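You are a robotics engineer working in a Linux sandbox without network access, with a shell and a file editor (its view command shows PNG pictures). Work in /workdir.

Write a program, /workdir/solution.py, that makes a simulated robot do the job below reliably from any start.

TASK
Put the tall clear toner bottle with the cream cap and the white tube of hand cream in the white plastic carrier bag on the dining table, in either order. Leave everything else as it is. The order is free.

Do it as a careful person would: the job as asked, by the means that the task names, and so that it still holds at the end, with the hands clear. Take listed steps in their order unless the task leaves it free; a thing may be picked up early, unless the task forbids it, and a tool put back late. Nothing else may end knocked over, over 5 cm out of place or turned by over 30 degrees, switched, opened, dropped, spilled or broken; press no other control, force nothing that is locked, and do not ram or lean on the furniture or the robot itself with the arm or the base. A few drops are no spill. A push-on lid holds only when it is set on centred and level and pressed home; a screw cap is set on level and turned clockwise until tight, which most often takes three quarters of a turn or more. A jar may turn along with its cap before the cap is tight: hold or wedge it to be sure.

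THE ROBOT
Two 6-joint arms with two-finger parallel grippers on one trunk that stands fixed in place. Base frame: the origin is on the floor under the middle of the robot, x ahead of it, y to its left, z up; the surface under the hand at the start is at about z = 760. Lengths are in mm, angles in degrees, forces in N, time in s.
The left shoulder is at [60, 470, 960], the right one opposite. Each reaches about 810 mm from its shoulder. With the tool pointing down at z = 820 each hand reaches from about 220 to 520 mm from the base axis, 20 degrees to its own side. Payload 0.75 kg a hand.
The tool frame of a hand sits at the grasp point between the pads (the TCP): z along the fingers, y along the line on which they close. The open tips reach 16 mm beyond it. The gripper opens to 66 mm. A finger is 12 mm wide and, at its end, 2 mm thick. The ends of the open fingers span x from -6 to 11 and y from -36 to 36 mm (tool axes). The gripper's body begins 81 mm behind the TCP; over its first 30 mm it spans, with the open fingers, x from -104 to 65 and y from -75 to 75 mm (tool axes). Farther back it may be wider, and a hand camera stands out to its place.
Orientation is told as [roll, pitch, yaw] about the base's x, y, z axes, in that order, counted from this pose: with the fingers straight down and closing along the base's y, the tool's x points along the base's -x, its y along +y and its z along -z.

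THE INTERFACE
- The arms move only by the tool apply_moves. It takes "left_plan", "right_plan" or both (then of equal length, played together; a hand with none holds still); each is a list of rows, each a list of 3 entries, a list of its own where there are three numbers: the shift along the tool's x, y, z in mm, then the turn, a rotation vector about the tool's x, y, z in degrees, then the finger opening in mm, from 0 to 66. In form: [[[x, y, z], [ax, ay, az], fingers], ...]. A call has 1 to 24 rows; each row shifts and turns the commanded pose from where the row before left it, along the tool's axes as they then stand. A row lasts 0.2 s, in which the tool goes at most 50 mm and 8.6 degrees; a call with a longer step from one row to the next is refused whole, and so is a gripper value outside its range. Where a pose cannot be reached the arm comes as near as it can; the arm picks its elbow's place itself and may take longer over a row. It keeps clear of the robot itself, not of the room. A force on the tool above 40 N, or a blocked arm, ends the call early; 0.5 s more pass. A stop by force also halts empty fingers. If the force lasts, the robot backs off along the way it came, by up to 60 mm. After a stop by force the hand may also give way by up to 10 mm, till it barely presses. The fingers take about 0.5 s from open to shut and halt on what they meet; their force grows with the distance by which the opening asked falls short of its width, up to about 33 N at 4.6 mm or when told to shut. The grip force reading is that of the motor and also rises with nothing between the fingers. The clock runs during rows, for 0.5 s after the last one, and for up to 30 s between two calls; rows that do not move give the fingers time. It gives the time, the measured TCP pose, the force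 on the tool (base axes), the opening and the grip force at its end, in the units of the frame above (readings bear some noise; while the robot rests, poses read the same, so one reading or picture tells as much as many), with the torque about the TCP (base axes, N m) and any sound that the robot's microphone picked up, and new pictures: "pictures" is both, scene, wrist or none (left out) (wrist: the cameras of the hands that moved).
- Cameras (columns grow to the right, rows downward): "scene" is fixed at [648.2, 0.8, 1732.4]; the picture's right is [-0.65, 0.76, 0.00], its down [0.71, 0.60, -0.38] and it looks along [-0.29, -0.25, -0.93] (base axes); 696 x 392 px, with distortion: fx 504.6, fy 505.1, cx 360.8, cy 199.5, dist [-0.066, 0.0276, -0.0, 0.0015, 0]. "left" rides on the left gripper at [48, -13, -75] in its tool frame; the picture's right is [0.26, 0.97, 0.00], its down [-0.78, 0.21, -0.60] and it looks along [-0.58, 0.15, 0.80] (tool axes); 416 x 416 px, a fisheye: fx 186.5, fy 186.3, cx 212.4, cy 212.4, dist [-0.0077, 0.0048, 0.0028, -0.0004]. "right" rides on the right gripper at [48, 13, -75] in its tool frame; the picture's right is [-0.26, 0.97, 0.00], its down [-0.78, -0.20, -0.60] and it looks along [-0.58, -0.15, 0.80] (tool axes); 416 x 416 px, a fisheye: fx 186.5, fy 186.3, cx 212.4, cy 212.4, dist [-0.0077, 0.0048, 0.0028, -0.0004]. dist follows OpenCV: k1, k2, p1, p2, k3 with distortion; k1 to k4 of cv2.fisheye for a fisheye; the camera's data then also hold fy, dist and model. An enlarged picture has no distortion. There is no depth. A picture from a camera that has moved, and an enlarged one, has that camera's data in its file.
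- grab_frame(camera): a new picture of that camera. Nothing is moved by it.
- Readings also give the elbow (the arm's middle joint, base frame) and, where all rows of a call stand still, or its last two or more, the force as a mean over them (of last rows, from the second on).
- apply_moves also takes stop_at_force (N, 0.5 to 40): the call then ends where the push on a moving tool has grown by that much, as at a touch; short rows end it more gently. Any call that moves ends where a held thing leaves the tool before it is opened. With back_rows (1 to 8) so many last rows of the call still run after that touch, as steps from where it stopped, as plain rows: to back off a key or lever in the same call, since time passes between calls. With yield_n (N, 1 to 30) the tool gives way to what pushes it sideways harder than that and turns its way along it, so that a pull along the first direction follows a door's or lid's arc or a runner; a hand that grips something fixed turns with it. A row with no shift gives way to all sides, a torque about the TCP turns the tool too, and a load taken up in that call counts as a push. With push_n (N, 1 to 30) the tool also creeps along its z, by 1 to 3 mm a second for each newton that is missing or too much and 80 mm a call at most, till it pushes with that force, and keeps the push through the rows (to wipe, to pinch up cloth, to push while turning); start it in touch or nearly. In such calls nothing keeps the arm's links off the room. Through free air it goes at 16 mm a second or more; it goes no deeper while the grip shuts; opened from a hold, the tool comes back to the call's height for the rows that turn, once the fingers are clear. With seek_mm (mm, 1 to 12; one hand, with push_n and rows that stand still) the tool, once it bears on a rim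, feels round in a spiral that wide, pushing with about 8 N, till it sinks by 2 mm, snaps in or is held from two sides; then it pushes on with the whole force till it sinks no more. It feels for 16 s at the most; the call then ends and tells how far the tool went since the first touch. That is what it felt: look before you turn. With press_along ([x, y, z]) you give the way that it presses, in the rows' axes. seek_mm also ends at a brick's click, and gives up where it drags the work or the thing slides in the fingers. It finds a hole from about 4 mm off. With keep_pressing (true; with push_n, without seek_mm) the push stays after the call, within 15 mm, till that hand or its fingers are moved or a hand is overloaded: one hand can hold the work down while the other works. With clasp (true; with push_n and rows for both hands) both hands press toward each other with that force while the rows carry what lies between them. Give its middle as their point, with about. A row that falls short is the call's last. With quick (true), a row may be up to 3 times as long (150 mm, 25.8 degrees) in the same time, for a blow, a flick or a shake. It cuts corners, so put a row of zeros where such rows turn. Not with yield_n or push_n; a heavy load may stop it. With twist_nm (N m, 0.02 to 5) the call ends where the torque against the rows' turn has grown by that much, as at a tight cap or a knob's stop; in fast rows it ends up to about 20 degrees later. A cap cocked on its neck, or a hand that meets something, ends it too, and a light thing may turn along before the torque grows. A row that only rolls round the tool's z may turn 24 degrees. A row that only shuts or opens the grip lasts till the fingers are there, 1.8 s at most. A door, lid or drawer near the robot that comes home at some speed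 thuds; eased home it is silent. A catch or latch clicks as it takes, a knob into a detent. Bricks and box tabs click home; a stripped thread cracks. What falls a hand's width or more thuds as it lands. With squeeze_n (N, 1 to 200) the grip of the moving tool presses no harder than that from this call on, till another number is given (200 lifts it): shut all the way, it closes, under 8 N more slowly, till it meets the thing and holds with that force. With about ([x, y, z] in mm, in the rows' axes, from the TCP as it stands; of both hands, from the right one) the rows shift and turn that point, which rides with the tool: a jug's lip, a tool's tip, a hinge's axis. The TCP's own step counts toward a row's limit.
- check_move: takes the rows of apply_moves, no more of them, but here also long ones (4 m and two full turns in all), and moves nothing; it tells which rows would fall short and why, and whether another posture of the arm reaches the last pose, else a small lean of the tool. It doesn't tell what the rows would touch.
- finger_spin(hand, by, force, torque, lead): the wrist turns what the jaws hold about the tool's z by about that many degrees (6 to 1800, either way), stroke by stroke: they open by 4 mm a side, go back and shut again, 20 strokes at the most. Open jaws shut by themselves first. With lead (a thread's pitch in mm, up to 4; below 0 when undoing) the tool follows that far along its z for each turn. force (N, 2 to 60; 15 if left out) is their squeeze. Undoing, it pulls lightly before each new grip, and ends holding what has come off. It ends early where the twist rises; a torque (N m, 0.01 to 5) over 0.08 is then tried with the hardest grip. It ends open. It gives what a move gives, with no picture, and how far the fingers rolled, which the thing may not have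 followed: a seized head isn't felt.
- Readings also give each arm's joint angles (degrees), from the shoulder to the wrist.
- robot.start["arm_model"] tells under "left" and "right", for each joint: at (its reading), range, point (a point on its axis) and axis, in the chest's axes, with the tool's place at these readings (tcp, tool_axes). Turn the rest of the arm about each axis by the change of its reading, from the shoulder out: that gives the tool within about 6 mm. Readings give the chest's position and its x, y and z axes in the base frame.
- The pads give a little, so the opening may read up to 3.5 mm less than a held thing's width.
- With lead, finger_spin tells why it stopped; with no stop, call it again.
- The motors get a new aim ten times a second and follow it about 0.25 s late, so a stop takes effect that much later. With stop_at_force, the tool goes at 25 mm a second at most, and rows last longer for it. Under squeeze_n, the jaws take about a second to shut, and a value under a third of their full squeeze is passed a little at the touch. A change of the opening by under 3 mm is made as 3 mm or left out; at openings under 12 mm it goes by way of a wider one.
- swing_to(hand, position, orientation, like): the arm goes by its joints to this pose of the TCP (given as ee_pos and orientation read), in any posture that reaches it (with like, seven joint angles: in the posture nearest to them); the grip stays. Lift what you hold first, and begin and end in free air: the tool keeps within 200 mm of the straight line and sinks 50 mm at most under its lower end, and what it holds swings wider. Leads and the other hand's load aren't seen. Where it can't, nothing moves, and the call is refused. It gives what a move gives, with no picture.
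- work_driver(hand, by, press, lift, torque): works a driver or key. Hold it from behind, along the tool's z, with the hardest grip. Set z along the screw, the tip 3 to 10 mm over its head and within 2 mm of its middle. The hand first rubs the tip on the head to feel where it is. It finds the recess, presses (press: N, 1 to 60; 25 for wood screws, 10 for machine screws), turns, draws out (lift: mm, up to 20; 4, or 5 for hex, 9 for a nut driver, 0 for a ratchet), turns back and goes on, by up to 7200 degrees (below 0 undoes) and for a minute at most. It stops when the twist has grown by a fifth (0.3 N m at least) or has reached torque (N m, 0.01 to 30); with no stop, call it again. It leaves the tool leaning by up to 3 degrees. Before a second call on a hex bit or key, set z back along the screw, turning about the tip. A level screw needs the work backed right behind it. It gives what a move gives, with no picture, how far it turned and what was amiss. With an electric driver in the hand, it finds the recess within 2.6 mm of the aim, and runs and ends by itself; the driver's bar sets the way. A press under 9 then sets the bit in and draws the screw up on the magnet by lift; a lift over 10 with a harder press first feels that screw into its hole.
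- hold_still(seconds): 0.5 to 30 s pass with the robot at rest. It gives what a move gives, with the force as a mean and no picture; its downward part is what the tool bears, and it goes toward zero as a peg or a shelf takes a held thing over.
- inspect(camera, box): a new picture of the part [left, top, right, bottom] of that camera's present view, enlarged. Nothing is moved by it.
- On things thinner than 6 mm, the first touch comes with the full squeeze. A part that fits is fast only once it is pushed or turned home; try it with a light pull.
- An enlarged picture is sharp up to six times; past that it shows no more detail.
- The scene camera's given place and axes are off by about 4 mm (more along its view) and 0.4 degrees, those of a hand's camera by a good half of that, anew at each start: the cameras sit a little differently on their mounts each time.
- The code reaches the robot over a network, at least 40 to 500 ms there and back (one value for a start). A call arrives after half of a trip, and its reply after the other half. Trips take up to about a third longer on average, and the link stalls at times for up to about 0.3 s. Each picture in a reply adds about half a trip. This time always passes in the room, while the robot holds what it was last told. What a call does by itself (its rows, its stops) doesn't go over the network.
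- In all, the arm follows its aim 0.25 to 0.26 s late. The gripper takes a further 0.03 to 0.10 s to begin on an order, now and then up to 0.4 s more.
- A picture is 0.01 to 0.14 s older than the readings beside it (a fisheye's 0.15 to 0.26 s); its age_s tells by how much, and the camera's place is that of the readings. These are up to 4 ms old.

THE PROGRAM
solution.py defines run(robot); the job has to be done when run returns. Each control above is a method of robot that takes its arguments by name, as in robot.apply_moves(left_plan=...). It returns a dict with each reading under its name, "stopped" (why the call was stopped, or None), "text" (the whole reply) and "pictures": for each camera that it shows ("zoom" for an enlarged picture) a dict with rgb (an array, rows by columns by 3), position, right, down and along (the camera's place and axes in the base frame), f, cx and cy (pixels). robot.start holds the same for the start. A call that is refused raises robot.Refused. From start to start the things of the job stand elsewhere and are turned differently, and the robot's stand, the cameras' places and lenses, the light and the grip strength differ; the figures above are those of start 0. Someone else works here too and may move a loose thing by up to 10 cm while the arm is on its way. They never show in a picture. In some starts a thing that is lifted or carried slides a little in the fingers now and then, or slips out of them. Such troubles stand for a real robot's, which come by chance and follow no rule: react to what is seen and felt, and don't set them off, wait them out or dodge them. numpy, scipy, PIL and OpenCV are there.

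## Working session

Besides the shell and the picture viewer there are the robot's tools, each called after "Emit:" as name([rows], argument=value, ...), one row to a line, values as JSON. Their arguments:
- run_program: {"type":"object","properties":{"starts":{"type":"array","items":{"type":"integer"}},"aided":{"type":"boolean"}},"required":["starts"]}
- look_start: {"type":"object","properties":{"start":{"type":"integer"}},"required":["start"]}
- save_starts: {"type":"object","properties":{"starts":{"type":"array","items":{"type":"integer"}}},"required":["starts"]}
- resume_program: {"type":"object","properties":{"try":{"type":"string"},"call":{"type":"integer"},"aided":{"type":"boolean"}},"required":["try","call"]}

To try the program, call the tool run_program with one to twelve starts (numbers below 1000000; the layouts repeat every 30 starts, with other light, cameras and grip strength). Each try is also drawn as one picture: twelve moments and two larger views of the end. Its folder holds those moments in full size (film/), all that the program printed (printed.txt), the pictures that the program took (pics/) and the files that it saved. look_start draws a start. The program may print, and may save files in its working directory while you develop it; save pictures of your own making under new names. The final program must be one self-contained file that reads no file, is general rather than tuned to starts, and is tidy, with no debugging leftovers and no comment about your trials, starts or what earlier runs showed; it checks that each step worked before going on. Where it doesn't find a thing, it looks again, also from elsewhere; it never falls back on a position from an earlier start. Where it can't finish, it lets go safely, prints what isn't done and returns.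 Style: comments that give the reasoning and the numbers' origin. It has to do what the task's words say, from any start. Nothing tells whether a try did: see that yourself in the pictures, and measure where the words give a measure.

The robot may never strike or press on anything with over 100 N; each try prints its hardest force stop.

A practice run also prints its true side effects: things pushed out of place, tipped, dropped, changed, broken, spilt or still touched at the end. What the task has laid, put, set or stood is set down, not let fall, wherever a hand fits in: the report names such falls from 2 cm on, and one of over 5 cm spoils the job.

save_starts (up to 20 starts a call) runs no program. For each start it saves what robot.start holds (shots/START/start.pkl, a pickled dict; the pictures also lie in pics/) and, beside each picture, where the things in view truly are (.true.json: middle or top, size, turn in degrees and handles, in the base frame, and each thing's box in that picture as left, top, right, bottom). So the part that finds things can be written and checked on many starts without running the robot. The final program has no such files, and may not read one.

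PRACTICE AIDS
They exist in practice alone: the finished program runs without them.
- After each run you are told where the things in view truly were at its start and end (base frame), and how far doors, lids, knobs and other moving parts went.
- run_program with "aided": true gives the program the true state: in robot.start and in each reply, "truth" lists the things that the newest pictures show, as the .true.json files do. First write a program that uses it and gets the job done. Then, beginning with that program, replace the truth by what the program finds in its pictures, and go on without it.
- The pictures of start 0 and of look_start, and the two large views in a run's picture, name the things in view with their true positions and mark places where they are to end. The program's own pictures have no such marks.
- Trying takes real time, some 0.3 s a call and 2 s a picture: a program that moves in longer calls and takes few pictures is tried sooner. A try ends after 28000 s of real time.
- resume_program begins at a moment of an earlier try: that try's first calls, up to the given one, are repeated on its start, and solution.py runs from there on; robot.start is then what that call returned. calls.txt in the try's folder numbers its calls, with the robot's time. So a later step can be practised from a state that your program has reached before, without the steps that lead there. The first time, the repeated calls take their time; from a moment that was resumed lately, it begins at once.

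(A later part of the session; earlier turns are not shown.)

```bash
cd /workdir; cat dev/p7_job.py
```

```text
# -------------------------------------------------------------------------------- the job

# Agreement that counts as seeing a thing.  Another thing's outline reaches about half of the
# full agreement and mere clutter a third; close to a given pose, clutter stays under a fifth.
SURE, FAIR, LIKELY, FAINT = 0.55, 0.4, 0.2, 0.12
# Where the hands look for what the scene camera misses: the table before either shoulder.
LOOKOUTS = [("right", [560, -250, TABLE_Z]), ("right", [420, -50, TABLE_Z]), ("left", [420, 200, TABLE_Z])]
OVER_ALL = TABLE_Z + BOTTLE.length


class Job:
    """What is known about the table, and the steps that change it."""

    def __init__(self, robot):
        self.robot = robot
        self.left, self.right = Arm(robot, "left"), Arm(robot, "right")
        self.scene = self.table = None
        self.places = {}
        self.to_do = list(THINGS)
        # The arm at work, the thing in its fingers, and that thing's pose in tool axes.
        self.arm = self.load = self.held = None
        # That pose and the opening as the fingers shut, and the spot that the thing came from.
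        self.first_held = self.first_width = self.taken_from = None
        # The poses, last first, by which that arm's hand gets out from among the things.
        self.way_out = []
        self.failed_grips, self.slips = [], 0

    def obstacles(self, shape):
        """What the hand has to keep clear of to grip a thing: all but a bag that it lies on."""
        on_bag = shape in self.places and self.is_over_bag(middle(shape, self.places[shape]))
        return {other: pose for other, pose in self.places.items()
                if other is not shape and not (other is BAG and on_bag)}

    def is_over_bag(self, point):
        return BAG.gaps(carry(inverse(self.places[BAG]), [point]) * [1, 1, 0])[0] < 0

    def is_in_bag(self, shape):
        if shape not in self.places:
            # What was slid under the rim and shows nowhere else is hidden by the film.
            return shape not in self.to_do
        x, y, _ = carry(inverse(self.places[BAG]), middle(shape, self.places[shape]))
        # The tube can drop into the mouth, but the bottle would only lie across it.
        return (MOUTH_X[0] - 10 < x < MOUTH_X[1] + 10 and abs(y) < MOUTH_Y
                and (shape is TUBE or shape not in self.to_do))

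    # ----- finding things

    def look_down(self):
        self.scene = Picture(self.robot.grab_frame(camera="scene")["pictures"]["scene"], grain=0.7)

    def enlarged(self, shape, pose, margin):
        """A close view of a thing from the scene camera, with margin mm round it."""
        pixels = self.scene.project(carry(pose, shape.skin()))
        margin *= self.scene.pixels_per_mm(pose[:3, 3])
        low = np.clip(pixels.min(0) - margin, 0, self.scene.size - 20)
        high = np.clip(pixels.max(0) + margin, low + 20, self.scene.size)
        reply = self.robot.inspect(camera="scene", box=[int(v) for v in (*low, *high)])
        return Picture(reply["pictures"]["zoom"], grain=1.5)

    def find_bag(self, picture, last_seen):
        def refined(guess, bonus=0.0):
            score, pose = fit(picture, BAG, guess, [12, 12, 0, 0, 0, 4], draws=3000)
            return score + bonus, pose

        results = [refined(guess) for guess in
                   candidates(picture, BAG, BAG.standing(), Table(picture).covered(70, 200), 4, 3)]
        if last_seen is not None:
            # A load changes the outline a little, which must not make the bag seem turned.
            results.append(refined(last_seen, bonus=0.1))
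        score, pose = max(results, key=first, default=(0, None))
        if score > FAIR:
            self.places[BAG] = pose

    def find_on_table(self, shape, picture, postures):
        slack = 2.5 if is_standing(postures[0]) else 4
        for guess in candidates(picture, shape, postures, Table(picture).covered(0, 90), slack, 6):
            if clearance(middle(shape, guess)[None], self.places) > 0:
                close, least = (self.enlarged(shape, guess, 35), SURE) if picture is self.scene else (picture, FAIR)
                score, pose = fit(close, shape, guess, [6, 6, 0, 0, 0, spin(shape, guess, 10)], draws=3000)
                if score > least:
                    self.places[shape] = pose
                    return

    def find_in_bag(self, shape, picture):
        bag = self.places[BAG]
        close = (self.enlarged(BAG, bag, 10) if picture is self.scene else picture).yellows()
        spots = self.table.cells.reshape(-1, 3)
        spots = spots[BAG.gaps(carry(inverse(bag), spots)) < 0]
        others = {other: pose for other, pose in self.places.items() if other is not BAG}
        results = [fit(close, shape, guess, [6, 6, 4, 0, 0, 8], draws=2000)
                   for guess in candidates(close, shape, shape.lying(), spots, 3, 4)]
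        for score, pose in sorted(results, key=first, reverse=True):
            if score > FAIR and clearance(middle(shape, pose)[None], others) > 0:
                self.places[shape] = pose
                return

    def search(self, picture):
        """Look in a picture for the things that are still missing, first where they should be."""
        def missing():
            return [shape for shape in THINGS if shape not in self.places]

        for shape in missing():
            if shape not in self.to_do:
                self.find_in_bag(shape, picture)
        for postures in (Shape.standing, Shape.lying):
            for shape in missing():
                self.find_on_table(shape, picture, postures(shape))
        for shape in missing():
            if shape in self.to_do:
                self.find_in_bag(shape, picture)

    def views(self):
        """Pictures of the table: the scene camera's, then the hands' from several places."""
        yield self.scene
        for side, spot in LOOKOUTS:
            arm = getattr(self, side)
            self.travel(arm, viewpoint(arm, np.array(spot), (10, 20, 30, 40)), floor=OVER_ALL)
            picture = arm.look(arm.pose)
            self.park(arm)
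            yield picture

    def survey(self):
        """Get the arms out of the way, find everything afresh, and judge what is left to do."""
        for arm in (self.left, self.right):
            self.park(arm)
        self.look_down()
        self.table = Table(self.scene)
        last_seen, self.places = self.places.get(BAG), {}
        for picture in self.views():
            if BAG not in self.places:
                self.find_bag(picture, last_seen)
            if BAG in self.places:
                self.search(picture)
                if all(shape in self.places for shape in self.to_do):
                    break
        if BAG not in self.places:
            raise Interrupted("the bag is not to be seen")
        self.to_do = [shape for shape in THINGS if not self.is_in_bag(shape)]

    # ----- keeping an eye on them

    def confirm_place(self, shape):
        """Whether the scene camera sees a thing where it was; the arm may be hiding it."""
        known = self.places[shape]
        close, least = self.enlarged(shape, known, 110), FAIR if shape is BAG else SURE
        stayed = fit(close, shape, known, [3, 3, 0, 0, 0, spin(shape, known, 2)], draws=500)[0]
        # Someone may have moved it by up to 100 mm.
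        score, pose = fit(close, shape, known, [45, 45, 0, 0, 0, spin(shape, known, 15)])
        if score > max(least, stayed + 0.1) and distance(pose, known) > 10:
            self.places[shape] = pose
            raise Interrupted(f"the {shape.name} has been moved")
        return stayed > least

    def sight(self, arm, shape, pose, error, confirmed):
        """Where the hand's camera sees a thing that should be within about error mm of pose."""
        picture = arm.look(arm.pose)
        if shape is not BAG and self.is_over_bag(middle(shape, pose)):
            picture = picture.yellows()
        score, seen = fit(picture, shape, pose, [error, error, error / 3, 2.5, 2.5, spin(shape, pose, 4)])
        if score < (FAINT if confirmed else LIKELY):
            raise Interrupted(f"the {arm.side} hand does not see the {shape.name} where it was")
        return seen

    def take_bearings(self, arm, shape, tilts):
        """Calibrate an arm from above, where its errors can't yet knock anything over."""
        known = self.places[shape]
        self.travel(arm, viewpoint(arm, middle(shape, known), tilts))
        arm.calibrate(shape, self.sight(arm, shape, known, 20, self.confirm_place(shape)), known)

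    def check_grip(self):
        """Measure how the thing sits in the fingers now, and whether it still does."""
        shape, picture = self.load, self.arm.look(np.eye(4))
        # It may have slid down by any length, and a tube may have turned flat between the pads.
        guesses = [self.held] + ([] if shape.is_round else [frame(self.held[:3, 3], self.held[:3, 2], X)])
        results = []
        for guess, slid in product(guesses, np.arange(0, max(1, shape.length - grip_height(self.held)), 20)):
            score, held = fit(picture, shape, guess @ shift(0, 0, -slid),
                              [8, 1.5, 6, 1 if shape.is_round else 8, 8, 1.5], pivot=np.zeros(3), draws=3000)
            results.append((score - 0.03 * bool(slid), held))
        score, held = max(results, key=first)
        # The pads give by 3.5 mm, so fingers that read shut may still have the tube's crimp.
        by_crimp = shape is TUBE and score > FAIR and grip_height(held) < shape.length + 8
        if self.arm.width < 3 and not by_crimp:
            self.load = None
            raise Interrupted(f"the {shape.name} is not in the fingers")
        if score > FAINT:
            # Things slide down in the fingers, never up.
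            self.held = held @ shift(0, 0, min(0, grip_height(held) - grip_height(self.held)))

    def has_slipped(self):
        """Whether the load has moved by twice what the measurement is good for: 5 mm, 6 degrees."""
        slid = grip_height(self.held) - grip_height(self.first_held)
        swung = np.degrees(np.arccos(min(1, self.held[:3, 2] @ self.first_held[:3, 2])))
        # The fingers also close in on a tube that merely turns, so only the bottle's width tells.
        closed = self.first_width - self.arm.width if self.load.is_round else 0
        # What keeps slipping a little is taken as it is in the end, and not gripped for ever.
        return max(slid / 10, swung / 12, closed / 2) > max(1, self.slips / 2)

    # ----- moving

    def travel(self, arm, goal, **options):
        for _ in range(3):
            if arm.follow(route(arm, goal, [], self.places, **options), 42):
                return
        raise Interrupted(f"the {arm.side} arm keeps falling short")

    def carry_to(self, goal):
        """Take the load to goal(), which is asked anew whenever the grip has been measured."""
        for _ in range(6):
            load = [carry(self.held, self.load.skin())]
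            arrived = self.arm.follow(route(self.arm, goal(), load, self.places), 30)
            self.check_grip()
            if arrived:
                return
        raise Interrupted(f"the {self.arm.side} arm does not get there with the {self.load.name}")

    def park(self, arm):
        """Beside its own shoulder an arm hides nothing from the scene camera."""
        goal = arm.facing(arm.shoulder + [240, 90 * np.sign(arm.shoulder[1]), 140], 0)
        if distance(arm.pose, goal) > 60:
            self.travel(arm, goal, floor=OVER_ALL)

    def withdraw(self):
        while self.way_out:
            self.arm.reach(self.way_out.pop(), tolerance=10, tries=2)

    def approach(self, arm, shape, grip):
        """Bring the open fingers round a thing, steering by the hand's camera; gives its pose."""
        if arm is self.right and not arm.sightings:
            self.take_bearings(arm, BAG, (10, 20, 30, 40))
        pose = known = self.places[shape]
        self.take_bearings(arm, shape, (50, 40, 30, 20, 10) if is_standing(known) else (10, 20, 30, 40))
        self.travel(arm, backed(pose @ grip, BACK_OFF))
        confirmed = self.confirm_place(shape)
        seen = self.sight(arm, shape, pose, 10, confirmed)
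        in_tool = inverse(arm.pose) @ seen
        arm.calibrate(shape, seen, known)
        seen = arm.pose @ in_tool
        for back in (BACK_OFF - 20, 45, 0):
            # The hand's camera tells best where the thing is, the scene camera how it is turned.
            pose = shift(carry(seen, grip[:3, 3]) - carry(known, grip[:3, 3])) @ known
            if distance(pose, known) > 30:
                raise Interrupted(f"the {shape.name} has been moved")
            self.way_out = [backed(pose @ grip, BACK_OFF)]
            arm.reach(backed(pose @ grip, back))
            if back:
                seen = self.sight(arm, shape, pose, 6, confirmed)
        return pose

    def pick(self, arm, shape, grip):
        self.arm = arm
        self.failed_grips.append(self.places[shape] @ grip)
        if arm.opening < FULL_OPENING:
            arm.set_fingers(FULL_OPENING)
        pose = self.approach(arm, shape, grip)
        arm.set_fingers(0, squeeze_n=SQUEEZE)
        if arm.width < 15:
            self.let_go(FULL_OPENING, self.way_out)
            raise Interrupted(f"the fingers have missed the {shape.name}")
        self.failed_grips.pop()
        self.load, self.first_width = shape, arm.width
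        self.held = self.first_held = centred(inverse(arm.pose) @ pose)
        self.taken_from = self.places.pop(shape)
        self.way_out = [raised(pose @ grip, 40)]
        self.withdraw()
        self.check_grip()
        self.insist_on_grip()

    def insist_on_grip(self):
        """A thing that has slipped is gripped anew; but over the bag, into it is the shorter way."""
        if self.has_slipped() and not self.is_over_bag(self.arm.pose[:3, 3]):
            self.slips += 1
            raise Interrupted(f"the {self.load.name} has slipped in the fingers")

    def let_go(self, opening, way_out):
        self.load, self.way_out = None, way_out
        self.arm.set_fingers(opening)
        self.withdraw()

    def free_spot(self, arm, shape, held, near, reluctance):
        """A spot, or None, where this arm can stand a thing and the right hand can get both.

        Going reluctance mm farther from near counts as much as one unit of awkwardness.
        """
        others = {other: pose for other, pose in self.places.items() if other is not shape}
        spots = self.table.free(70)
        spots = spots[np.all(spots[:, :2] % 40 == 0, axis=1)]
        best = np.inf, None
        for way, spot in sorted(zip(np.linalg.norm(spots - near, axis=1) / reluctance, spots), key=first):
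            if way > best[0]:
                break
            cost, tool = best_stand(arm, held, spot, others)
            if cost + way < best[0] and clearance(carry(tool @ held, shape.skin()), others) > 60:
                cost += best_grip(self.right, shape, tool @ held, others, LAYING_ANGLE)[0]
                if shape is TUBE and BOTTLE in self.to_do and BOTTLE in others:
                    then = {BAG: others[BAG], TUBE: tool @ held}
                    cost += min(4, best_grip(self.right, BOTTLE, others[BOTTLE], then, LAYING_ANGLE)[0])
                best = min(best, (cost + way, spot), key=first)
        return best[1]

    def stand(self, spot):
        self.carry_to(lambda: raised(best_stand(self.arm, self.held, spot, self.places)[1], 60))
        self.set_down(spot)

    def set_down(self, spot):
        """Stand the held thing on a spot just below it, feeling for the table."""
        arm = self.arm
        tool = tool_for(self.held, spot, Z, arm.pose[:3, 2])
        for height in (55, 20):
            if height < (arm.pose @ self.held)[2, 3] - TABLE_Z or height == 20:
                # Should it hang lower than it seems, it merely meets the table sooner.
                with suppress(Interrupted):
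                    arm.reach(raised(tool, height), step=10, tolerance=6, tries=3)
        self.lower_and_let_go()

    def lower_and_let_go(self):
        arm, shape = self.arm, self.load
        arm.touch_down(carry(arm.pose @ self.held, shape.skin())[:, 2].min() - TABLE_Z)
        self.places[shape] = arm.pose @ self.held
        self.let_go(FULL_OPENING, [backed(arm.pose, by) for by in (BACK_OFF, 45)])

    def plan_laying(self):
        self.insist_on_grip()
        return laying_poses(self.arm, self.load, self.held, self.places[BAG])

    def lay_in_bag(self):
        arm, shape = self.arm, self.load
        self.carry_to(lambda: self.plan_laying()[0])
        self.confirm_place(BAG)
        *stations, last = self.plan_laying()
        for pose in stations:
            arm.reach(pose, tolerance=5, tries=3)
            self.way_out.append(pose)
        # The foot is under the rim now; the next survey judges whether it has stayed there.
        self.to_do.remove(shape)
        # If it comes to rest on film or on the other thing before it is flat, it is set down too.
        with suppress(Interrupted):
            arm.reach(last, tolerance=5, tries=2)
        # The first short rise takes up the joints' slack, so that the hand leaves on its line.
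        self.let_go(min(self.first_width + 14, FULL_OPENING),
                    [backed(arm.pose, 110), backed(arm.pose, 50), raised(backed(arm.pose, 8), 14)])

    # ----- deciding

    def grip_on(self, arm, shape, least_angle=0):
        return best_grip(arm, shape, self.places[shape], self.obstacles(shape), least_angle, self.failed_grips)

    def bag_it(self, shape):
        grip = self.grip_on(self.right, shape, LAYING_ANGLE)[1]
        if grip is not None:
            self.pick(self.right, shape, grip)
            self.lay_in_bag()
        return grip is not None

    def move_along(self, shape):
        """Stand a thing where the right hand can get it, and where it is not in the way."""
        options = [(*self.grip_on(arm, shape), arm) for arm in (self.left, self.right)]
        for _, grip, arm in sorted(options, key=first):
            if grip is not None:
                spot = self.free_spot(arm, shape, inverse(grip), self.places[shape][:3, 3], 500)
                if spot is not None:
                    self.pick(arm, shape, grip)
                    self.stand(spot)
                    return True
        return False

    def step(self):
        """Take the next thing to the bag, or else make that possible."""
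        shapes = [shape for shape in self.to_do if shape in self.places]
        if not shapes:
            raise Interrupted(f"the {self.to_do[0].name} is not to be seen")
        if not (self.bag_it(shapes[0]) or any(map(self.move_along, shapes)) or self.bag_it(shapes[-1])):
            raise Interrupted(f"no hand has a clear grip on the {shapes[0].name}")

    def recover(self):
        """After an interruption, get the hand out and stand what it holds on the table."""
        self.withdraw()
        if not self.load:
            return
        self.check_grip()
        pose = self.arm.pose @ self.held
        below = np.append(pose[:2, 3], TABLE_Z)
        if is_standing(pose) and is_standing(self.taken_from) and distance(shift(below), self.taken_from) < 30:
            self.set_down(below)
            return
        # Its hold is doubtful, so the way is kept short.
        spot = self.free_spot(self.arm, self.load, self.held, below, 60)
        if spot is None:
            raise Interrupted(f"there is no room to stand the {self.load.name}")
        self.stand(spot)

    def finish(self):
        """Set down whatever is still held, and get both hands clear."""
        with suppress(Interrupted):
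            self.withdraw()
        with suppress(Interrupted):
            if self.load:
                self.lower_and_let_go()
        for arm in (self.left, self.right):
            with suppress(Interrupted):
                self.park(arm)


def run(robot):
    job = Job(robot)
    # Five rounds do at the worst when all goes well; the rest are for mishaps.
    for _ in range(14):
        try:
            job.recover()
            job.survey()
            if not job.to_do:
                break
            job.step()
        except Interrupted as reason:
            print(f"Looking again, because {reason}.")
    job.finish()
    for shape in THINGS:
        print(f"The {shape.name} is {'NOT ' if shape in job.to_do else ''}in the bag.")
```

```bash
cd /workdir; cat dev/x_log.py; cat tmp/lg.sh; cat tmp/ed.py; cat tmp/v7.py; ls runs | tail -20
```

```text
# ===== development harness (not part of the final program) =====
import pickle, sys, time, traceback
np.set_printoptions(precision=1, suppress=True, linewidth=200)
LOG = {'fits': [], 'calls': []}; STATE = {'T': {}, 't': 0}
OUT = open('log.txt', 'w'); _print = print
def say(*a): _print(*a, file=OUT, flush=True)
def print(*a): _print(*a); say('SAYS', *a)
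def tpose(sh):
    T = STATE['T']
    if sh is BAG: return shift(T['plastic carrier bag']['centre'][:2], 760) if 'plastic carrier bag' in T else None
    if sh.name not in T: return None
    t = T[sh.name]
    if sh is BOTTLE and 'toner bottle cap' in T:
        a = unit(np.array(T['toner bottle cap']['centre']) - t['centre']); return frame(np.array(t['centre']) - 99 * a, a, X if abs(a[0]) < .9 else Y)
    return shift(np.array(t['centre']) - sh.length / 2 * Z) @ turn(Z, t['yaw'])
def I(v): return '[' + ' '.join(str(int(round(x))) for x in v) + ']'
def brief():
    T = STATE['T']; out = ''
    for n in ('toner bottle', 'hand cream tube', 'plastic carrier bag'):
        if n in T:
            s = f" {n[:3]}{I(T[n]['centre'])}" + (f"t{T[n]['tilt']}" if 'tilt' in T[n] else '')
            if STATE.get(n) != s: out += s
            STATE[n] = s
    return out
def stack(): return [f.name for f in traceback.extract_stack()[:-2] if f.name in dir(Job)]
class Spy:
    def __init__(s, robot): s.r = robot; s.start = robot.start; s.Refused = robot.Refused; s.n = 0
    def __getattr__(s, name):
        def call(**kw):
            if 'hook' in STATE: STATE['hook'](s.r, name, kw, stack())
            r = getattr(s.r, name)(**kw); s.n += 1
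            STATE['T'].update({t['name']: t for t in r.get('truth', [])}); STATE['t'] = r.get('t', STATE['t'])
            who = stack()
            if name in ('apply_moves', 'swing_to'):
                h = kw.get('hand') or ('left' if 'left_plan' in kw else 'right'); a = getattr(STATE['job'], h); old = a.reply; a.reply = r
                odd = [l[:200] for l in r['text'].splitlines() if not l.startswith(('left_', 'right_', 'chest', 't:', 'right joints', 'left joints', 'stops so'))]
                say(f"#{s.n} t{r['t']:.0f} {'/'.join(w[:8] for w in who[-2:])} {h[0]}{len(kw[h + '_plan']) if name == 'apply_moves' else 'S'} w{a.width} {I(a.pose[:3, 3])} d{I((a.aim - a.read_pose)[:3, 3])} F{np.linalg.norm(r[h + '_wrist_force']):.0f}{brief()}", *odd)
                LOG['calls'].append((s.n, who, h, a.joints - a.offsets, a.pose, a.width, dict(STATE['T']), r[h + '_wrist_force'])); a.reply = old
            return r
        return call
_fit = fit
def fit(picture, shape, guess, spread, **kw):
    score, pose = _fit(picture, shape, guess, spread, **kw)
    who = stack(); job = STATE['job']
    P = tpose(shape); msg = ''
    if who[-1] == 'check_grip':
        a = pose[:3, 2]; s0 = -pose[:3, 3] @ a
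        msg = f"s {s0:.0f} off {I(pose[:3, 3] + s0 * a)} ang {np.degrees(np.arctan2(-a[2], -a[0])):.0f}"
        if P is not None: msg += f" err {I(middle(shape, job.arm.pose @ pose) - middle(shape, P))}"
    elif P is not None: msg = f"err {I(middle(shape, pose) - middle(shape, P))}"
    say(f"     fit {'/'.join(w[:8] for w in who[-2:])} {shape.name[:3]} {score:.2f} moved {I(middle(shape, pose) - middle(shape, guess))} {msg}")
    d = dict(picture.data); d['position'] = picture.eye; d['right'], d['down'], d['along'] = picture.axes
    LOG['fits'].append((who, shape.name, d, guess, spread, kw, score, pose, dict(STATE['T']), job.arm and job.arm.pose, job.arm and job.arm.width))
    return score, pose
def wrapm(cls, name, before=None, after=None):
    f = getattr(cls, name)
    def g(self, *a, **k):
        if before: before(self, *a)
        r = f(self, *a, **k)
        if after: after(self, *a)
        return r
    setattr(cls, name, g)
wrapm(Arm, 'calibrate', after=lambda self, *a: say('     cal', self.side, self.offsets, self.shoulder - self.read_shoulder))
wrapm(Job, '__init__', before=lambda self, robot: STATE.update(job=self))
def _pick(self, arm, shape, grip):
    tool = self.places[shape] @ grip
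    say('PICK', arm.side, shape.name, I(self.places[shape][:3, 3]), 'standing' if is_standing(self.places[shape]) else 'LYING', 'angle %.0f' % np.degrees(np.arccos(-grip[2, 2])), 'h %.0f' % grip[2, 3], 'across %.0f' % np.degrees(np.arccos(abs(grip[0, 1]))), 'q', I(arm.solve(tool)), 'cost %.2f' % handling_cost(arm, tool, self.obstacles(shape)))
wrapm(Job, 'pick', before=_pick)
def _bagshot(self):
    say('SURVEY', [(s.name[:3], I(carry(inverse(self.places[BAG]), middle(s, p)))) for s, p in self.places.items() if s is not BAG], 'bag', I(self.places[BAG][:3, 3]), 'yaw %.0f' % heading(self.places[BAG][:3, 0]), 'todo', [s.name[:3] for s in self.to_do])
    if len(self.to_do) < 2 or len(self.places) < 3:
        p = self.enlarged(BAG, self.places[BAG], 10); LOG.setdefault('bags', []).append((p.data, self.scene.data, dict(self.places)[BAG], dict(STATE['T']), [s.name for s in self.to_do]))
wrapm(Job, 'survey', after=_bagshot)
_run = run
def run(robot):
    try: _run(Spy(robot))
    finally: pickle.dump(LOG, open('log.pkl', 'wb'))
#!/bin/bash
# compact view of a log: best check_grip fit only, no bag/find fits
python3 - "$@" <<'P'
import sys,re
L=open(f'/workdir/runs/{sys.argv[1]}/log.txt').read().splitlines()
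a=int(sys.argv[2]) if len(sys.argv)>2 else 0; b=int(sys.argv[3]) if len(sys.argv)>3 else 1e9
n=0; grp=[]
for l in L:
    m=re.match(r'#(\d+)',l)
    if m: n=int(m[1])
    if 'check_gr' in l and 'fit' in l: grp.append(l); continue
    if grp and a<=n<=b+1: print(max(grp,key=lambda l:float(l.split()[3])))
    grp=[]
    if 'find_bag' in l and float(l.split()[3])<0.42: continue
    if a<=n<=b: print(l.replace('pick/pick','pick').replace('step/','')[:220])
P
def sub(f, a, b):
    f = '/workdir/dev/' + f; s = open(f).read(); assert s.count(a) == 1, (f, a, s.count(a)); open(f, 'w').write(s.replace(a, b))
def cut(f, a, b, new):
    f = '/workdir/dev/' + f; s = open(f).read(); i = s.index(a); j = s.index(b, i) if b else len(s); open(f, 'w').write(s[:i] + new + s[j:])
exec(open('/workdir/tmp/lib.py').read())
ims=[]
for run in sys.argv[1:]:
    L=pickle.load(open(f'runs/{run}/log.pkl','rb'))
    for d,sc,B,T,todo in L.get('bags',[])[:2]:
        p=Picture(d,1.5); im=draw(p,[(BAG,B,(0,0,255))],run+' '+str(len(todo)),1.0)
        s=400/max(im.shape[:2]); ims.append(cv2.resize(im,None,fx=s,fy=s,interpolation=cv2.INTER_AREA))
sheet(ims,4)
014_start7
015_start11
015_start15
015_start17
015_start20
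015_start4
015_start7
016_start20
017_start16
017_start19
017_start2
017_start21
017_start25
017_start26
017_start27
017_start28
017_start3
017_start4
017_start7
017_start9
```

Emit:
run_program(starts=[2,4,9,25,7,16], aided=true)

```text
start 2: the program ran to its end; ended at 217 s after 156 calls; force stops 0; side effects: none; picture: runs/018_start2/film.png
truly, at the start (base frame, mm): toner bottle middle [315.0, -31.0, 859.0], turned -160.0 degrees; plastic carrier bag middle [644.0, -247.0, 806.0]; hand cream tube middle [412.0, 188.0, 830.0], turned 104.0 degrees; toner bottle cap middle [315.0, -31.0, 953.0], turned -160.0 degrees
truly, at the end (base frame, mm): toner bottle middle [621.0, -205.0, 784.0], turned 11.0 degrees; plastic carrier bag middle [638.0, -242.0, 795.0]; hand cream tube middle [546.0, -220.0, 773.0], turned 10.0 degrees
truly, parts that move: wipe pack lid turns from 0 (shut) to 160 (open) degrees: -0 at the start, -0 to -0 on the way, -0 at the end
The toner bottle is in the bag.
The hand cream tube is in the bag.

start 4: the program ran to its end; ended at 188 s after 100 calls; force stops 0; side effects: none; picture: runs/018_start4/film.png
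truly, at the start (base frame, mm): toner bottle middle [558.0, -20.0, 859.0], turned -4.0 degrees; plastic carrier bag middle [694.0, -247.0, 806.0]; hand cream tube middle [452.0, 84.0, 830.0], turned -89.0 degrees; toner bottle cap middle [558.0, -20.0, 953.0], turned -4.0 degrees
truly, at the end (base frame, mm): toner bottle middle [654.0, -226.0, 784.0], turned -167.0 degrees; plastic carrier bag middle [667.0, -254.0, 795.0]; hand cream tube middle [583.0, -253.0, 773.0], turned -160.0 degrees
truly, parts that move: wipe pack lid turns from 0 (shut) to 160 (open) degrees: -0 at the start, -0 to -0 on the way, -0 at the end
The toner bottle is in the bag.
The hand cream tube is in the bag.

start 9: the program ran to its end; ended at 164 s after 94 calls; force stops 0; side effects: none; picture: runs/018_start9/film.png
truly, at the start (base frame, mm): toner bottle middle [434.0, 20.0, 859.0], turned 69.0 degrees; plastic carrier bag middle [644.0, -247.0, 806.0]; hand cream tube middle [410.0, 139.0, 830.0], turned -70.0 degrees; toner bottle cap middle [434.0, 20.0, 953.0], turned 69.0 degrees
truly, at the end (base frame, mm): toner bottle middle [624.0, -205.0, 783.0], turned 15.0 degrees; plastic carrier bag middle [637.0, -241.0, 799.0]; hand cream tube middle [555.0, -219.0, 773.0], turned -168.0 degrees
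truly, parts that move: wipe pack lid turns from 0 (shut) to 160 (open) degrees: -0 at the start, -0 to -0 on the way, -0 at the end
The toner bottle is in the bag.
The hand cream tube is in the bag.

start 25: the program ran to its end; ended at 150 s after 99 calls; force stops 0; side effects: none; picture: runs/018_start25/film.png
truly, at the start (base frame, mm): toner bottle middle [257.0, 119.0, 859.0], turned 179.0 degrees; plastic carrier bag middle [644.0, -197.0, 806.0]; hand cream tube middle [445.0, 1.0, 830.0], turned -4.0 degrees; toner bottle cap middle [257.0, 119.0, 953.0], turned 180.0 degrees
truly, at the end (base frame, mm): toner bottle middle [602.0, -173.0, 784.0], turned 15.0 degrees; plastic carrier bag middle [614.0, -201.0, 796.0]; hand cream tube middle [542.0, -187.0, 773.0], turned -175.0 degrees
truly, parts that move: wipe pack lid turns from 0 (shut) to 160 (open) degrees: -0 at the start, -0 to -0 on the way, -0 at the end
The toner bottle is in the bag.
The hand cream tube is in the bag.

start 7: the program ran to its end; ended at 889 s after 579 calls; force stops 0; side effects: none; picture: runs/018_start7/film.png
truly, at the start (base frame, mm): toner bottle middle [281.0, 61.0, 859.0], turned 90.0 degrees; plastic carrier bag middle [644.0, -297.0, 806.0]; hand cream tube middle [357.0, -64.0, 830.0], turned -115.0 degrees; toner bottle cap middle [281.0, 61.0, 953.0], turned 90.0 degrees
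truly, at the end (base frame, mm): toner bottle middle [288.0, -30.0, 784.0], turned -46.0 degrees; plastic carrier bag middle [644.0, -297.0, 806.0]; hand cream tube middle [442.0, -109.0, 830.0], turned 175.0 degrees
Looking again, because the right arm stopped in row 6 (right hand): the held thing left the tool; the commanded pose is now the measured one.
Looking again, because the toner bottle is not in the fingers.
Looking again, because the hand cream tube has slipped in the fingers.
Looking again, because the hand cream tube has slipped in the fingers.
Looking again, because the hand cream tube has slipped in the fingers.
The toner bottle is NOT in the bag.
The hand cream tube is NOT in the bag.

start 16: the program ran to its end; ended at 289 s after 213 calls; force stops 0; side effects: none; picture: runs/018_start16/film.png
truly, at the start (base frame, mm): toner bottle middle [396.0, 98.0, 859.0], turned -166.0 degrees; plastic carrier bag middle [644.0, -247.0, 806.0]; hand cream tube middle [544.0, 137.0, 830.0], turned -53.0 degrees; toner bottle cap middle [396.0, 98.0, 953.0], turned -166.0 degrees
truly, at the end (base frame, mm): toner bottle middle [619.0, -214.0, 784.0], turned 22.0 degrees; plastic carrier bag middle [631.0, -245.0, 796.0]; hand cream tube middle [556.0, -240.0, 773.0], turned -165.0 degrees
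truly, parts that move: wipe pack lid turns from 0 (shut) to 160 (open) degrees: -0 at the start, -0 to -0 on the way, -0 at the end
Looking again, because the toner bottle has slipped in the fingers.
Looking again, because the hand cream tube has slipped in the fingers.
The toner bottle is in the bag.
The hand cream tube is in the bag.
```

```bash
cd /workdir; bash tmp/lg.sh 018_start7 0 140
```

```text
#1 t3 park/travel l11 w65.9 [406 353 1088] d[-122 -291 -45] F19 ton[281 61 859]t0 han[357 -64 830]t0 pla[644 -297 806]
#2 t6 park/travel l10 w65.9 [305 561 1095] d[97 -205 -2] F15
#3 t8 park/travel r11 w65.9 [343 -494 1103] d[-12 238 11] F16
#4 t10 park/travel r4 w65.9 [303 -561 1096] d[36 67 11] F15
     fit survey/find_bag car 0.75 moved [1 0 0] err [2 -3 0]
     fit search/find_on_ ton 0.74 moved [0 0 0] err [4 -6 0]
     fit search/find_on_ han 0.77 moved [1 1 0] err [4 -5 0]
SURVEY [('ton', '[-351 366 100]'), ('han', '[-278 240 70]')] bag [646 -300 760] yaw 2 todo ['ton', 'han']
PICK right toner bottle [285 55 760] standing angle 60 h 104 across 23 q [67 30 108 0 -19 0] cost 2.20
#8 t19 take_bea/travel r10 w65.9 [552 -330 1087] d[-252 -230 13] F20
     fit take_bea/confirm_ car 0.55 moved [2 -1 0] err [4 -4 0]
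     fit take_bea/confirm_ car 0.56 moved [2 -1 0] err [4 -4 0]
     fit take_bea/sight car 0.79 moved [-2 -10 -2] err [0 -13 -2]
     cal right [-0.5 -0.   0.   1.6 -0.3 -0.1] [1.8 1.4 0.1]
#11 t23 take_bea/travel r11 w65.9 [357 -153 1069] d[199 -172 20] F16
#12 t25 take_bea/travel r7 w65.9 [203 -142 1037] d[152 -12 39] F13
     fit take_bea/confirm_ ton 0.86 moved [0 0 0] err [4 -6 0]
     fit take_bea/confirm_ ton 0.87 moved [0 0 0] err [4 -6 0]
     fit take_bea/sight ton 0.43 moved [-2 5 -3] err [2 -1 -3]
     cal right [-0.9 -0.1 -0.   2.2 -0.2 -0.1] [2.6 0.  0.2]
#15 t29 approach/travel r11 w65.9 [255 -18 910] d[-45 -129 131] F12
     fit approach/confirm_ ton 0.85 moved [0 0 0] err [4 -6 0]
     fit approach/confirm_ ton 0.86 moved [0 0 0] err [4 -6 0]
     fit approach/sight ton 0.50 moved [-3 7 -3] err [1 2 -3]
     cal right [-1.2 -0.1  0.   3.  -0.4 -0.3] [ 1.6 -2.4  0.2]
#18 t32 pick/approach r3 w65.9 [263 5 896] d[-5 -23 13] F13
     fit approach/sight ton 0.52 moved [-1 -1 -1] err [3 -3 -3]
#20 t33 pick/approach r2 w65.9 [270 26 885] d[-7 -16 11] F14
     fit approach/sight ton 0.53 moved [0 1 1] err [3 -2 -1]
#22 t36 pick/approach r4 w65.9 [285 61 862] d[-15 -32 21] F16
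#23 t38 bag_it/pick r3 w43.9 [286 62 862] d[-1 3 -2] F10 ton[280 62 859]t0
#24 t39 pick/withdraw r3 w43.9 [284 58 874] d[0 7 -13] F13 ton[278 57 871]t1
#25 t40 pick/withdraw r2 w43.9 [286 62 901] d[-1 2 -1] F12 ton[280 61 899]t1
     fit pick/check_gr ton 0.39 moved [1 1 1] s 105 off [2 1 -3] ang 32 err [4 -3 -4]
#27 t44 lay_in_b/carry_to r11 w0.0 [286 70 1001] d[-4 -2 -73] F3 ton[283 -28 790]t86 stopped in row 6 (right hand): the held thing left the tool; the commanded pose is now the measured one
SAYS Looking again, because the right arm stopped in row 6 (right hand): the held thing left the tool; the commanded pose is now the measured one.
     fit recover/check_gr ton 0.03 moved [12 -1 0] s 113 off [8 -1 -9] ang 41 err [-18 106 203]
SAYS Looking again, because the toner bottle is not in the fingers.
#29 t48 park/travel r11 w0.0 [457 -175 1057] d[-178 247 -56] F18 ton[310 -53 784]t90 han[360 -68 830]t0
#30 t51 park/travel r11 w0.0 [387 -503 1078] d[66 329 -12] F16
#31 t52 park/travel r4 w0.0 [307 -565 1092] d[77 63 -4] F14
     fit survey/find_bag car 0.75 moved [2 0 0] err [3 -3 0]
     fit survey/find_bag car 0.76 moved [0 0 0] err [3 -3 0]
     fit search/find_on_ ton 0.20 moved [-1 4 0] err [265 178 76]
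     fit search/find_on_ ton 0.18 moved [-1 2 0] err [90 11 76]
     fit search/find_on_ ton 0.12 moved [0 3 0] err [-94 -578 76]
     fit search/find_on_ ton 0.11 moved [4 -9 0] err [195 -205 76]
     fit search/find_on_ ton 0.15 moved [1 -1 0] err [287 -517 76]
     fit search/find_on_ ton 0.11 moved [2 4 0] err [368 -412 76]
     fit search/find_on_ han 0.44 moved [-1 8 0] err [349 -369 0]
     fit search/find_on_ han 0.36 moved [5 -1 0] err [200 -468 0]
     fit search/find_on_ han 0.68 moved [4 2 0] err [4 -5 0]
     fit search/find_on_ ton 0.54 moved [3 0 0] err [4 -6 0]
     fit search/find_on_ ton 0.35 moved [3 -4 0] err [-115 -260 0]
     fit search/find_on_ ton 0.43 moved [-1 2 0] err [-120 -239 0]
     fit search/find_on_ ton 0.39 moved [-2 7 0] err [-121 -309 0]
     fit search/find_on_ ton 0.33 moved [4 2 0] err [-115 1 0]
     fit search/find_on_ ton 0.31 moved [-1 6 0] err [-115 130 0]
     fit search/find_in_ ton 0.29 moved [-6 -4 -2] err [225 -350 -2]
     fit search/find_in_ ton 0.30 moved [-1 -2 -1] err [320 -378 -1]
     fit search/find_in_ ton 0.27 moved [-1 0 -1] err [200 -201 -1]
     fit search/find_in_ ton 0.30 moved [-3 -3 -1] err [333 -369 -1]
#49 t73 views/travel r11 w0.0 [505 -308 1044] d[-206 -258 57] F17
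#50 t74 views/travel r1 w0.0 [512 -271 1034] d[0 -35 11] F20
#52 t78 park/travel r11 w0.0 [330 -554 1090] d[187 288 -55] F14
#53 t78 park/travel r1 w0.0 [306 -564 1092] d[21 11 8] F13
     fit search/find_on_ ton 0.26 moved [3 -2 0] err [224 -398 76]
     fit search/find_on_ ton 0.23 moved [3 -2 0] err [354 -393 76]
     fit search/find_on_ ton 0.29 moved [1 -1 0] err [187 -287 76]
     fit search/find_on_ ton 0.19 moved [1 3 0] err [273 -18 76]
     fit search/find_on_ ton 0.21 moved [-2 -1 0] err [274 -72 76]
     fit search/find_on_ ton 0.20 moved [-1 0 0] err [295 14 76]
     fit search/find_on_ ton 0.44 moved [1 1 0] err [317 -450 0]
SURVEY [('han', '[-276 236 70]'), ('ton', '[-27 -203 24]')] bag [647 -300 760] yaw 2 todo ['ton', 'han']
PICK left hand cream tube [364 -73 760] standing angle 70 h 57 across 50 q [-55 47 95 35 -36 -23] cost 0.66
#54 t87 take_bea/travel l11 w65.9 [377 347 1041] d[-77 213 59] F15
#55 t90 take_bea/travel l10 w65.9 [249 142 1034] d[123 202 12] F14
     fit take_bea/confirm_ han 0.81 moved [0 0 0] err [4 -5 0]
     fit take_bea/confirm_ han 0.81 moved [0 0 0] err [4 -5 0]
     fit take_bea/sight han 0.50 moved [-8 22 -5] err [-4 17 -5]
     cal left [-0.3 -0.  -0.2  0.7 -0.9  0.1] [  2.8 -10.    0.4]
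#58 t93 approach/travel l11 w65.9 [315 82 1000] d[-68 46 40] F13 left hand out of reach, approached as far as the arm can: row 6 (row 6: the arm can't take that pose from this posture; short by 12.0 mm and 1.0 degrees)
#59 t94 approach/travel lS w65.9 [315 81 1000] d[0 0 0] F6
#60 t97 approach/travel l11 w65.9 [345 13 856] d[-33 68 144] F15
#61 t98 approach/travel l1 w65.9 [340 11 839] d[10 -2 24] F15
     fit approach/confirm_ han 0.80 moved [0 -1 0] err [4 -5 0]
     fit approach/confirm_ han 0.81 moved [0 0 0] err [4 -5 0]
     fit approach/sight han 0.34 moved [12 1 -4] err [16 -3 -4]
     cal left [-0.8 -0.3  0.   2.1 -1.2  0.2] [ 1.7 -8.4  0.7]
#64 t100 pick/approach l2 w65.9 [352 -10 839] d[-17 15 10] F14
#65 t101 pick/approach l1 w65.9 [350 -13 838] d[4 -4 9] F14
     fit approach/sight han 0.27 moved [1 -1 0] err [6 -6 -2]
#67 t103 pick/approach l2 w65.9 [355 -36 832] d[-4 17 15] F16
     fit approach/sight han 0.26 moved [-1 1 -1] err [4 -4 -3]
#69 t105 pick/approach l3 w65.9 [366 -75 817] d[-10 33 23] F18 ton[313 -57 783]t90 han[363 -71 830]t0
#70 t106 pick/approach l1 w65.7 [367 -76 816] d[0 -4 5] F19 ton[312 -58 783]t90
#71 t107 pick/approach l1 w65.7 [366 -77 816] d[-2 -3 2] F8
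#72 t108 pick/approach l1 w65.9 [366 -77 816] d[-4 -2 0] F9
#73 t109 move_alo/pick l3 w37.8 [364 -77 815] d[-3 1 -2] F8 ton[311 -55 783]t90 han[356 -73 830]t1
#74 t111 pick/withdraw l3 w37.8 [358 -70 823] d[3 -6 -9] F20 ton[297 -40 784]t90 han[351 -67 838]t3
#75 t112 pick/withdraw l3 w37.8 [363 -74 850] d[-1 1 1] F14 ton[296 -38 784]t90 han[356 -70 866]t1
     fit pick/check_gr han 0.44 moved [-6 -1 6] s 55 off [-1 -1 2] ang 17 err [6 -7 -1]
#77 t117 stand/carry_to l11 w37.8 [439 -54 883] d[-68 -26 1] F18 han[433 -49 898]t1
#78 t118 stand/carry_to l4 w37.8 [474 -36 864] d[-30 -22 30] F18 han[469 -30 879]t1
     fit carry_to/check_gr han 0.52 moved [-3 0 0] s 56 off [-1 -1 2] ang 17 err [6 -10 -1]
#80 t122 stand/set_down l3 w37.8 [480 -36 839] d[0 -2 39] F18 han[474 -31 854]t3
#81 t123 set_down/lower_an l1 w37.8 [481 -37 836] d[5 -3 17] F15 han[474 -31 850]t3
#82 t124 set_down/lower_an l1 w37.8 [481 -37 830] d[4 -4 17] F17 han[475 -30 845]t2
#83 t124 set_down/lower_an l1 w37.8 [481 -36 825] d[5 -4 18] F18 han[474 -30 839]t2
#84 t126 set_down/lower_an l1 w37.8 [480 -36 820] d[5 -4 18] F18 han[474 -30 834]t2
#85 t126 set_down/lower_an l1 w37.6 [481 -37 816] d[4 -3 16] F18 han[475 -31 831]t3
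#86 t127 set_down/lower_an l1 w37.6 [482 -38 816] d[3 -3 11] F20 han[476 -31 831]t3
#87 t129 lower_an/let_go l3 w65.7 [481 -38 814] d[4 -3 9] F14 han[479 -33 830]t0
#88 t130 let_go/withdraw l4 w65.7 [455 -3 811] d[30 -38 12] F19 ton[289 -31 784]t90
#89 t132 let_go/withdraw l2 w65.7 [454 -5 830] d[3 -2 8] F19 ton[288 -30 784]t90
#90 t133 let_go/withdraw l4 w65.7 [427 28 843] d[29 -37 12] F18
#91 t137 park/travel l16 w65.7 [500 177 1047] d[-63 -148 -181] F9
#92 t140 park/travel l11 w65.7 [456 439 1055] d[49 -255 14] F10
#93 t143 park/travel l9 w65.7 [304 552 1091] d[148 -105 -23] F10
     fit survey/find_bag car 0.76 moved [2 0 0] err [3 -3 0]
     fit survey/find_bag car 0.75 moved [0 0 0] err [3 -3 0]
     fit search/find_on_ ton 0.19 moved [-1 4 0] err [287 155 76]
     fit search/find_on_ ton 0.14 moved [4 5 0] err [-78 -598 76]
     fit search/find_on_ ton 0.14 moved [7 4 0] err [205 -25 76]
     fit search/find_on_ ton 0.18 moved [4 1 0] err [287 -503 76]
     fit search/find_on_ ton 0.11 moved [4 -9 0] err [217 -228 76]
     fit search/find_on_ ton 0.10 moved [5 7 0] err [393 -437 76]
     fit search/find_on_ han 0.64 moved [2 2 0] err [3 -5 0]
     fit search/find_on_ ton 0.62 moved [1 -2 0] err [4 -6 0]
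SURVEY [('han', '[-156 267 70]'), ('ton', '[-347 274 24]')] bag [647 -300 760] yaw 2 todo ['ton', 'han']
PICK right hand cream tube [482 -38 760] standing angle 70 h 57 across 41 q [46 44 102 0 -36 0] cost 0.00
#103 t160 move_alo/pick r3 w65.9 [301 -563 1094] d[1 1 7] F4
#104 t162 take_bea/travel r11 w65.9 [376 -375 1038] d[-77 -190 63] F14
#105 t165 take_bea/travel r8 w65.9 [311 -215 1033] d[68 -161 10] F13
     fit take_bea/confirm_ han 0.83 moved [0 0 0] err [3 -5 0]
     fit take_bea/confirm_ han 0.84 moved [0 0 0] err [3 -5 0]
     fit take_bea/sight han 0.55 moved [5 10 -4] err [8 5 -4]
     cal right [-1.2 -0.1  0.1  3.  -0.4 -0.5] [ 1.6 -3.5  0.4]
#108 t169 approach/travel r11 w65.9 [365 -161 990] d[-49 -59 46] F11 right hand out of reach, approached as far as the arm can: row 6 (row 6: the arm can't take that pose from this posture; short by 4.0 mm and 0.0 degree
#109 t170 approach/travel rS w65.9 [365 -161 989] d[0 0 0] F6
#110 t173 approach/travel r11 w65.9 [421 -104 855] d[-50 -63 135] F13
#111 t174 approach/travel r1 w65.9 [421 -101 842] d[4 0 19] F13
     fit approach/confirm_ han 0.81 moved [0 0 0] err [3 -5 0]
     fit approach/confirm_ han 0.83 moved [0 0 0] err [3 -5 0]
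     fit approach/sight han 0.53 moved [-1 0 -2] err [2 -5 -2]
     cal right [-1.3 -0.2  0.1  3.1 -0.4 -0.6] [ 1.5 -3.8  0.5]
#114 t176 pick/approach r2 w65.9 [438 -86 838] d[-12 -12 10] F13
     fit approach/sight han 0.60 moved [1 0 0] err [3 -6 -1]
#116 t178 pick/approach r2 w65.9 [456 -66 832] d[-14 -15 12] F14
     fit approach/sight han 0.60 moved [0 -1 0] err [3 -7 -1]
#118 t179 pick/approach r3 w65.9 [483 -37 816] d[-25 -24 23] F16
#119 t181 move_alo/pick r3 w39.0 [484 -37 815] d[2 4 8] F14 han[478 -32 830]t0
#120 t182 pick/withdraw r3 w40.1 [483 -39 835] d[2 5 -13] F18 han[476 -39 830]t1
#121 t183 pick/withdraw r2 w25.6 [482 -38 853] d[3 4 11] F20 han[473 -40 847]t1
     fit pick/check_gr han 0.49 moved [18 0 -1] s 73 off [3 0 -10] ang 18 err [2 -6 4]
SAYS Looking again, because the hand cream tube has slipped in the fingers.
     fit recover/check_gr han 0.52 moved [3 0 2] s 76 off [3 0 -9] ang 20 err [2 -5 0]
#124 t188 set_down/lower_an r1 w25.6 [482 -39 855] d[3 5 29] F12 han[473 -40 849]t1
#125 t189 set_down/lower_an r1 w25.6 [483 -38 857] d[3 4 22] F2 han[474 -39 851]t2
#126 t190 set_down/lower_an r1 w25.6 [483 -38 859] d[2 4 15] F4 han[474 -39 852]t3
#127 t191 set_down/lower_an r1 w25.6 [483 -38 857] d[3 3 12] F7 han[474 -39 850]t3
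#128 t192 set_down/lower_an r1 w25.1 [483 -38 852] d[3 4 13] F9 han[473 -40 843]t4
#129 t193 set_down/lower_an r1 w24.9 [482 -39 845] d[3 5 14] F11 han[472 -41 837]t4
#130 t194 set_down/lower_an r1 w24.9 [482 -39 839] d[4 5 15] F15 han[472 -41 831]t3
#131 t195 set_down/lower_an r1 w24.9 [483 -38 839] d[3 4 10] F16 han[473 -40 831]t3
#132 t196 set_down/lower_an r1 w24.9 [485 -36 838] d[1 2 6] F15 han[475 -38 830]t1
#133 t197 lower_an/let_go r3 w65.9 [484 -37 832] d[2 3 8] F7 han[474 -37 830]t0
#134 t199 let_go/withdraw r4 w65.9 [454 -69 833] d[32 35 6] F17
#135 t200 let_go/withdraw r2 w65.9 [454 -65 853] d[3 1 7] F16
#136 t201 let_go/withdraw r4 w65.9 [426 -97 868] d[32 35 9] F16
#137 t206 park/travel r17 w65.9 [487 -256 1017] d[-69 168 -127] F10
#138 t208 park/travel r11 w65.9 [435 -468 1040] d[51 219 0] F9
#139 t211 park/travel r9 w65.9 [304 -565 1091] d[132 101 -33] F9
     fit survey/find_bag car 0.77 moved [2 -1 0] err [3 -4 0]
     fit survey/find_bag car 0.76 moved [0 0 0] err [3 -3 0]
     fit search/find_on_ ton 0.19 moved [-1 4 0] err [287 155 76]
     fit search/find_on_ ton 0.10 moved [2 2 0] err [-70 -597 76]
     fit search/find_on_ ton 0.17 moved [3 1 0] err [286 -503 76]
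     fit search/find_on_ ton 0.11 moved [4 -9 0] err [217 -228 76]
     fit search/find_on_ ton 0.22 moved [-1 1 0] err [187 -8 76]
     fit search/find_on_ ton 0.19 moved [2 -3 0] err [-5 148 76]
     fit search/find_on_ han 0.73 moved [3 3 0] err [4 -5 0]
     fit search/find_on_ ton 0.63 moved [1 -2 0] err [4 -6 0]
SURVEY [('han', '[-162 263 70]'), ('ton', '[-349 273 24]')] bag [647 -300 760] yaw 2 todo ['ton', 'han']
PICK right hand cream tube [478 -42 760] standing angle 70 h 57 across 84 q [46 44 103 0 -37 0] cost 0.00
```

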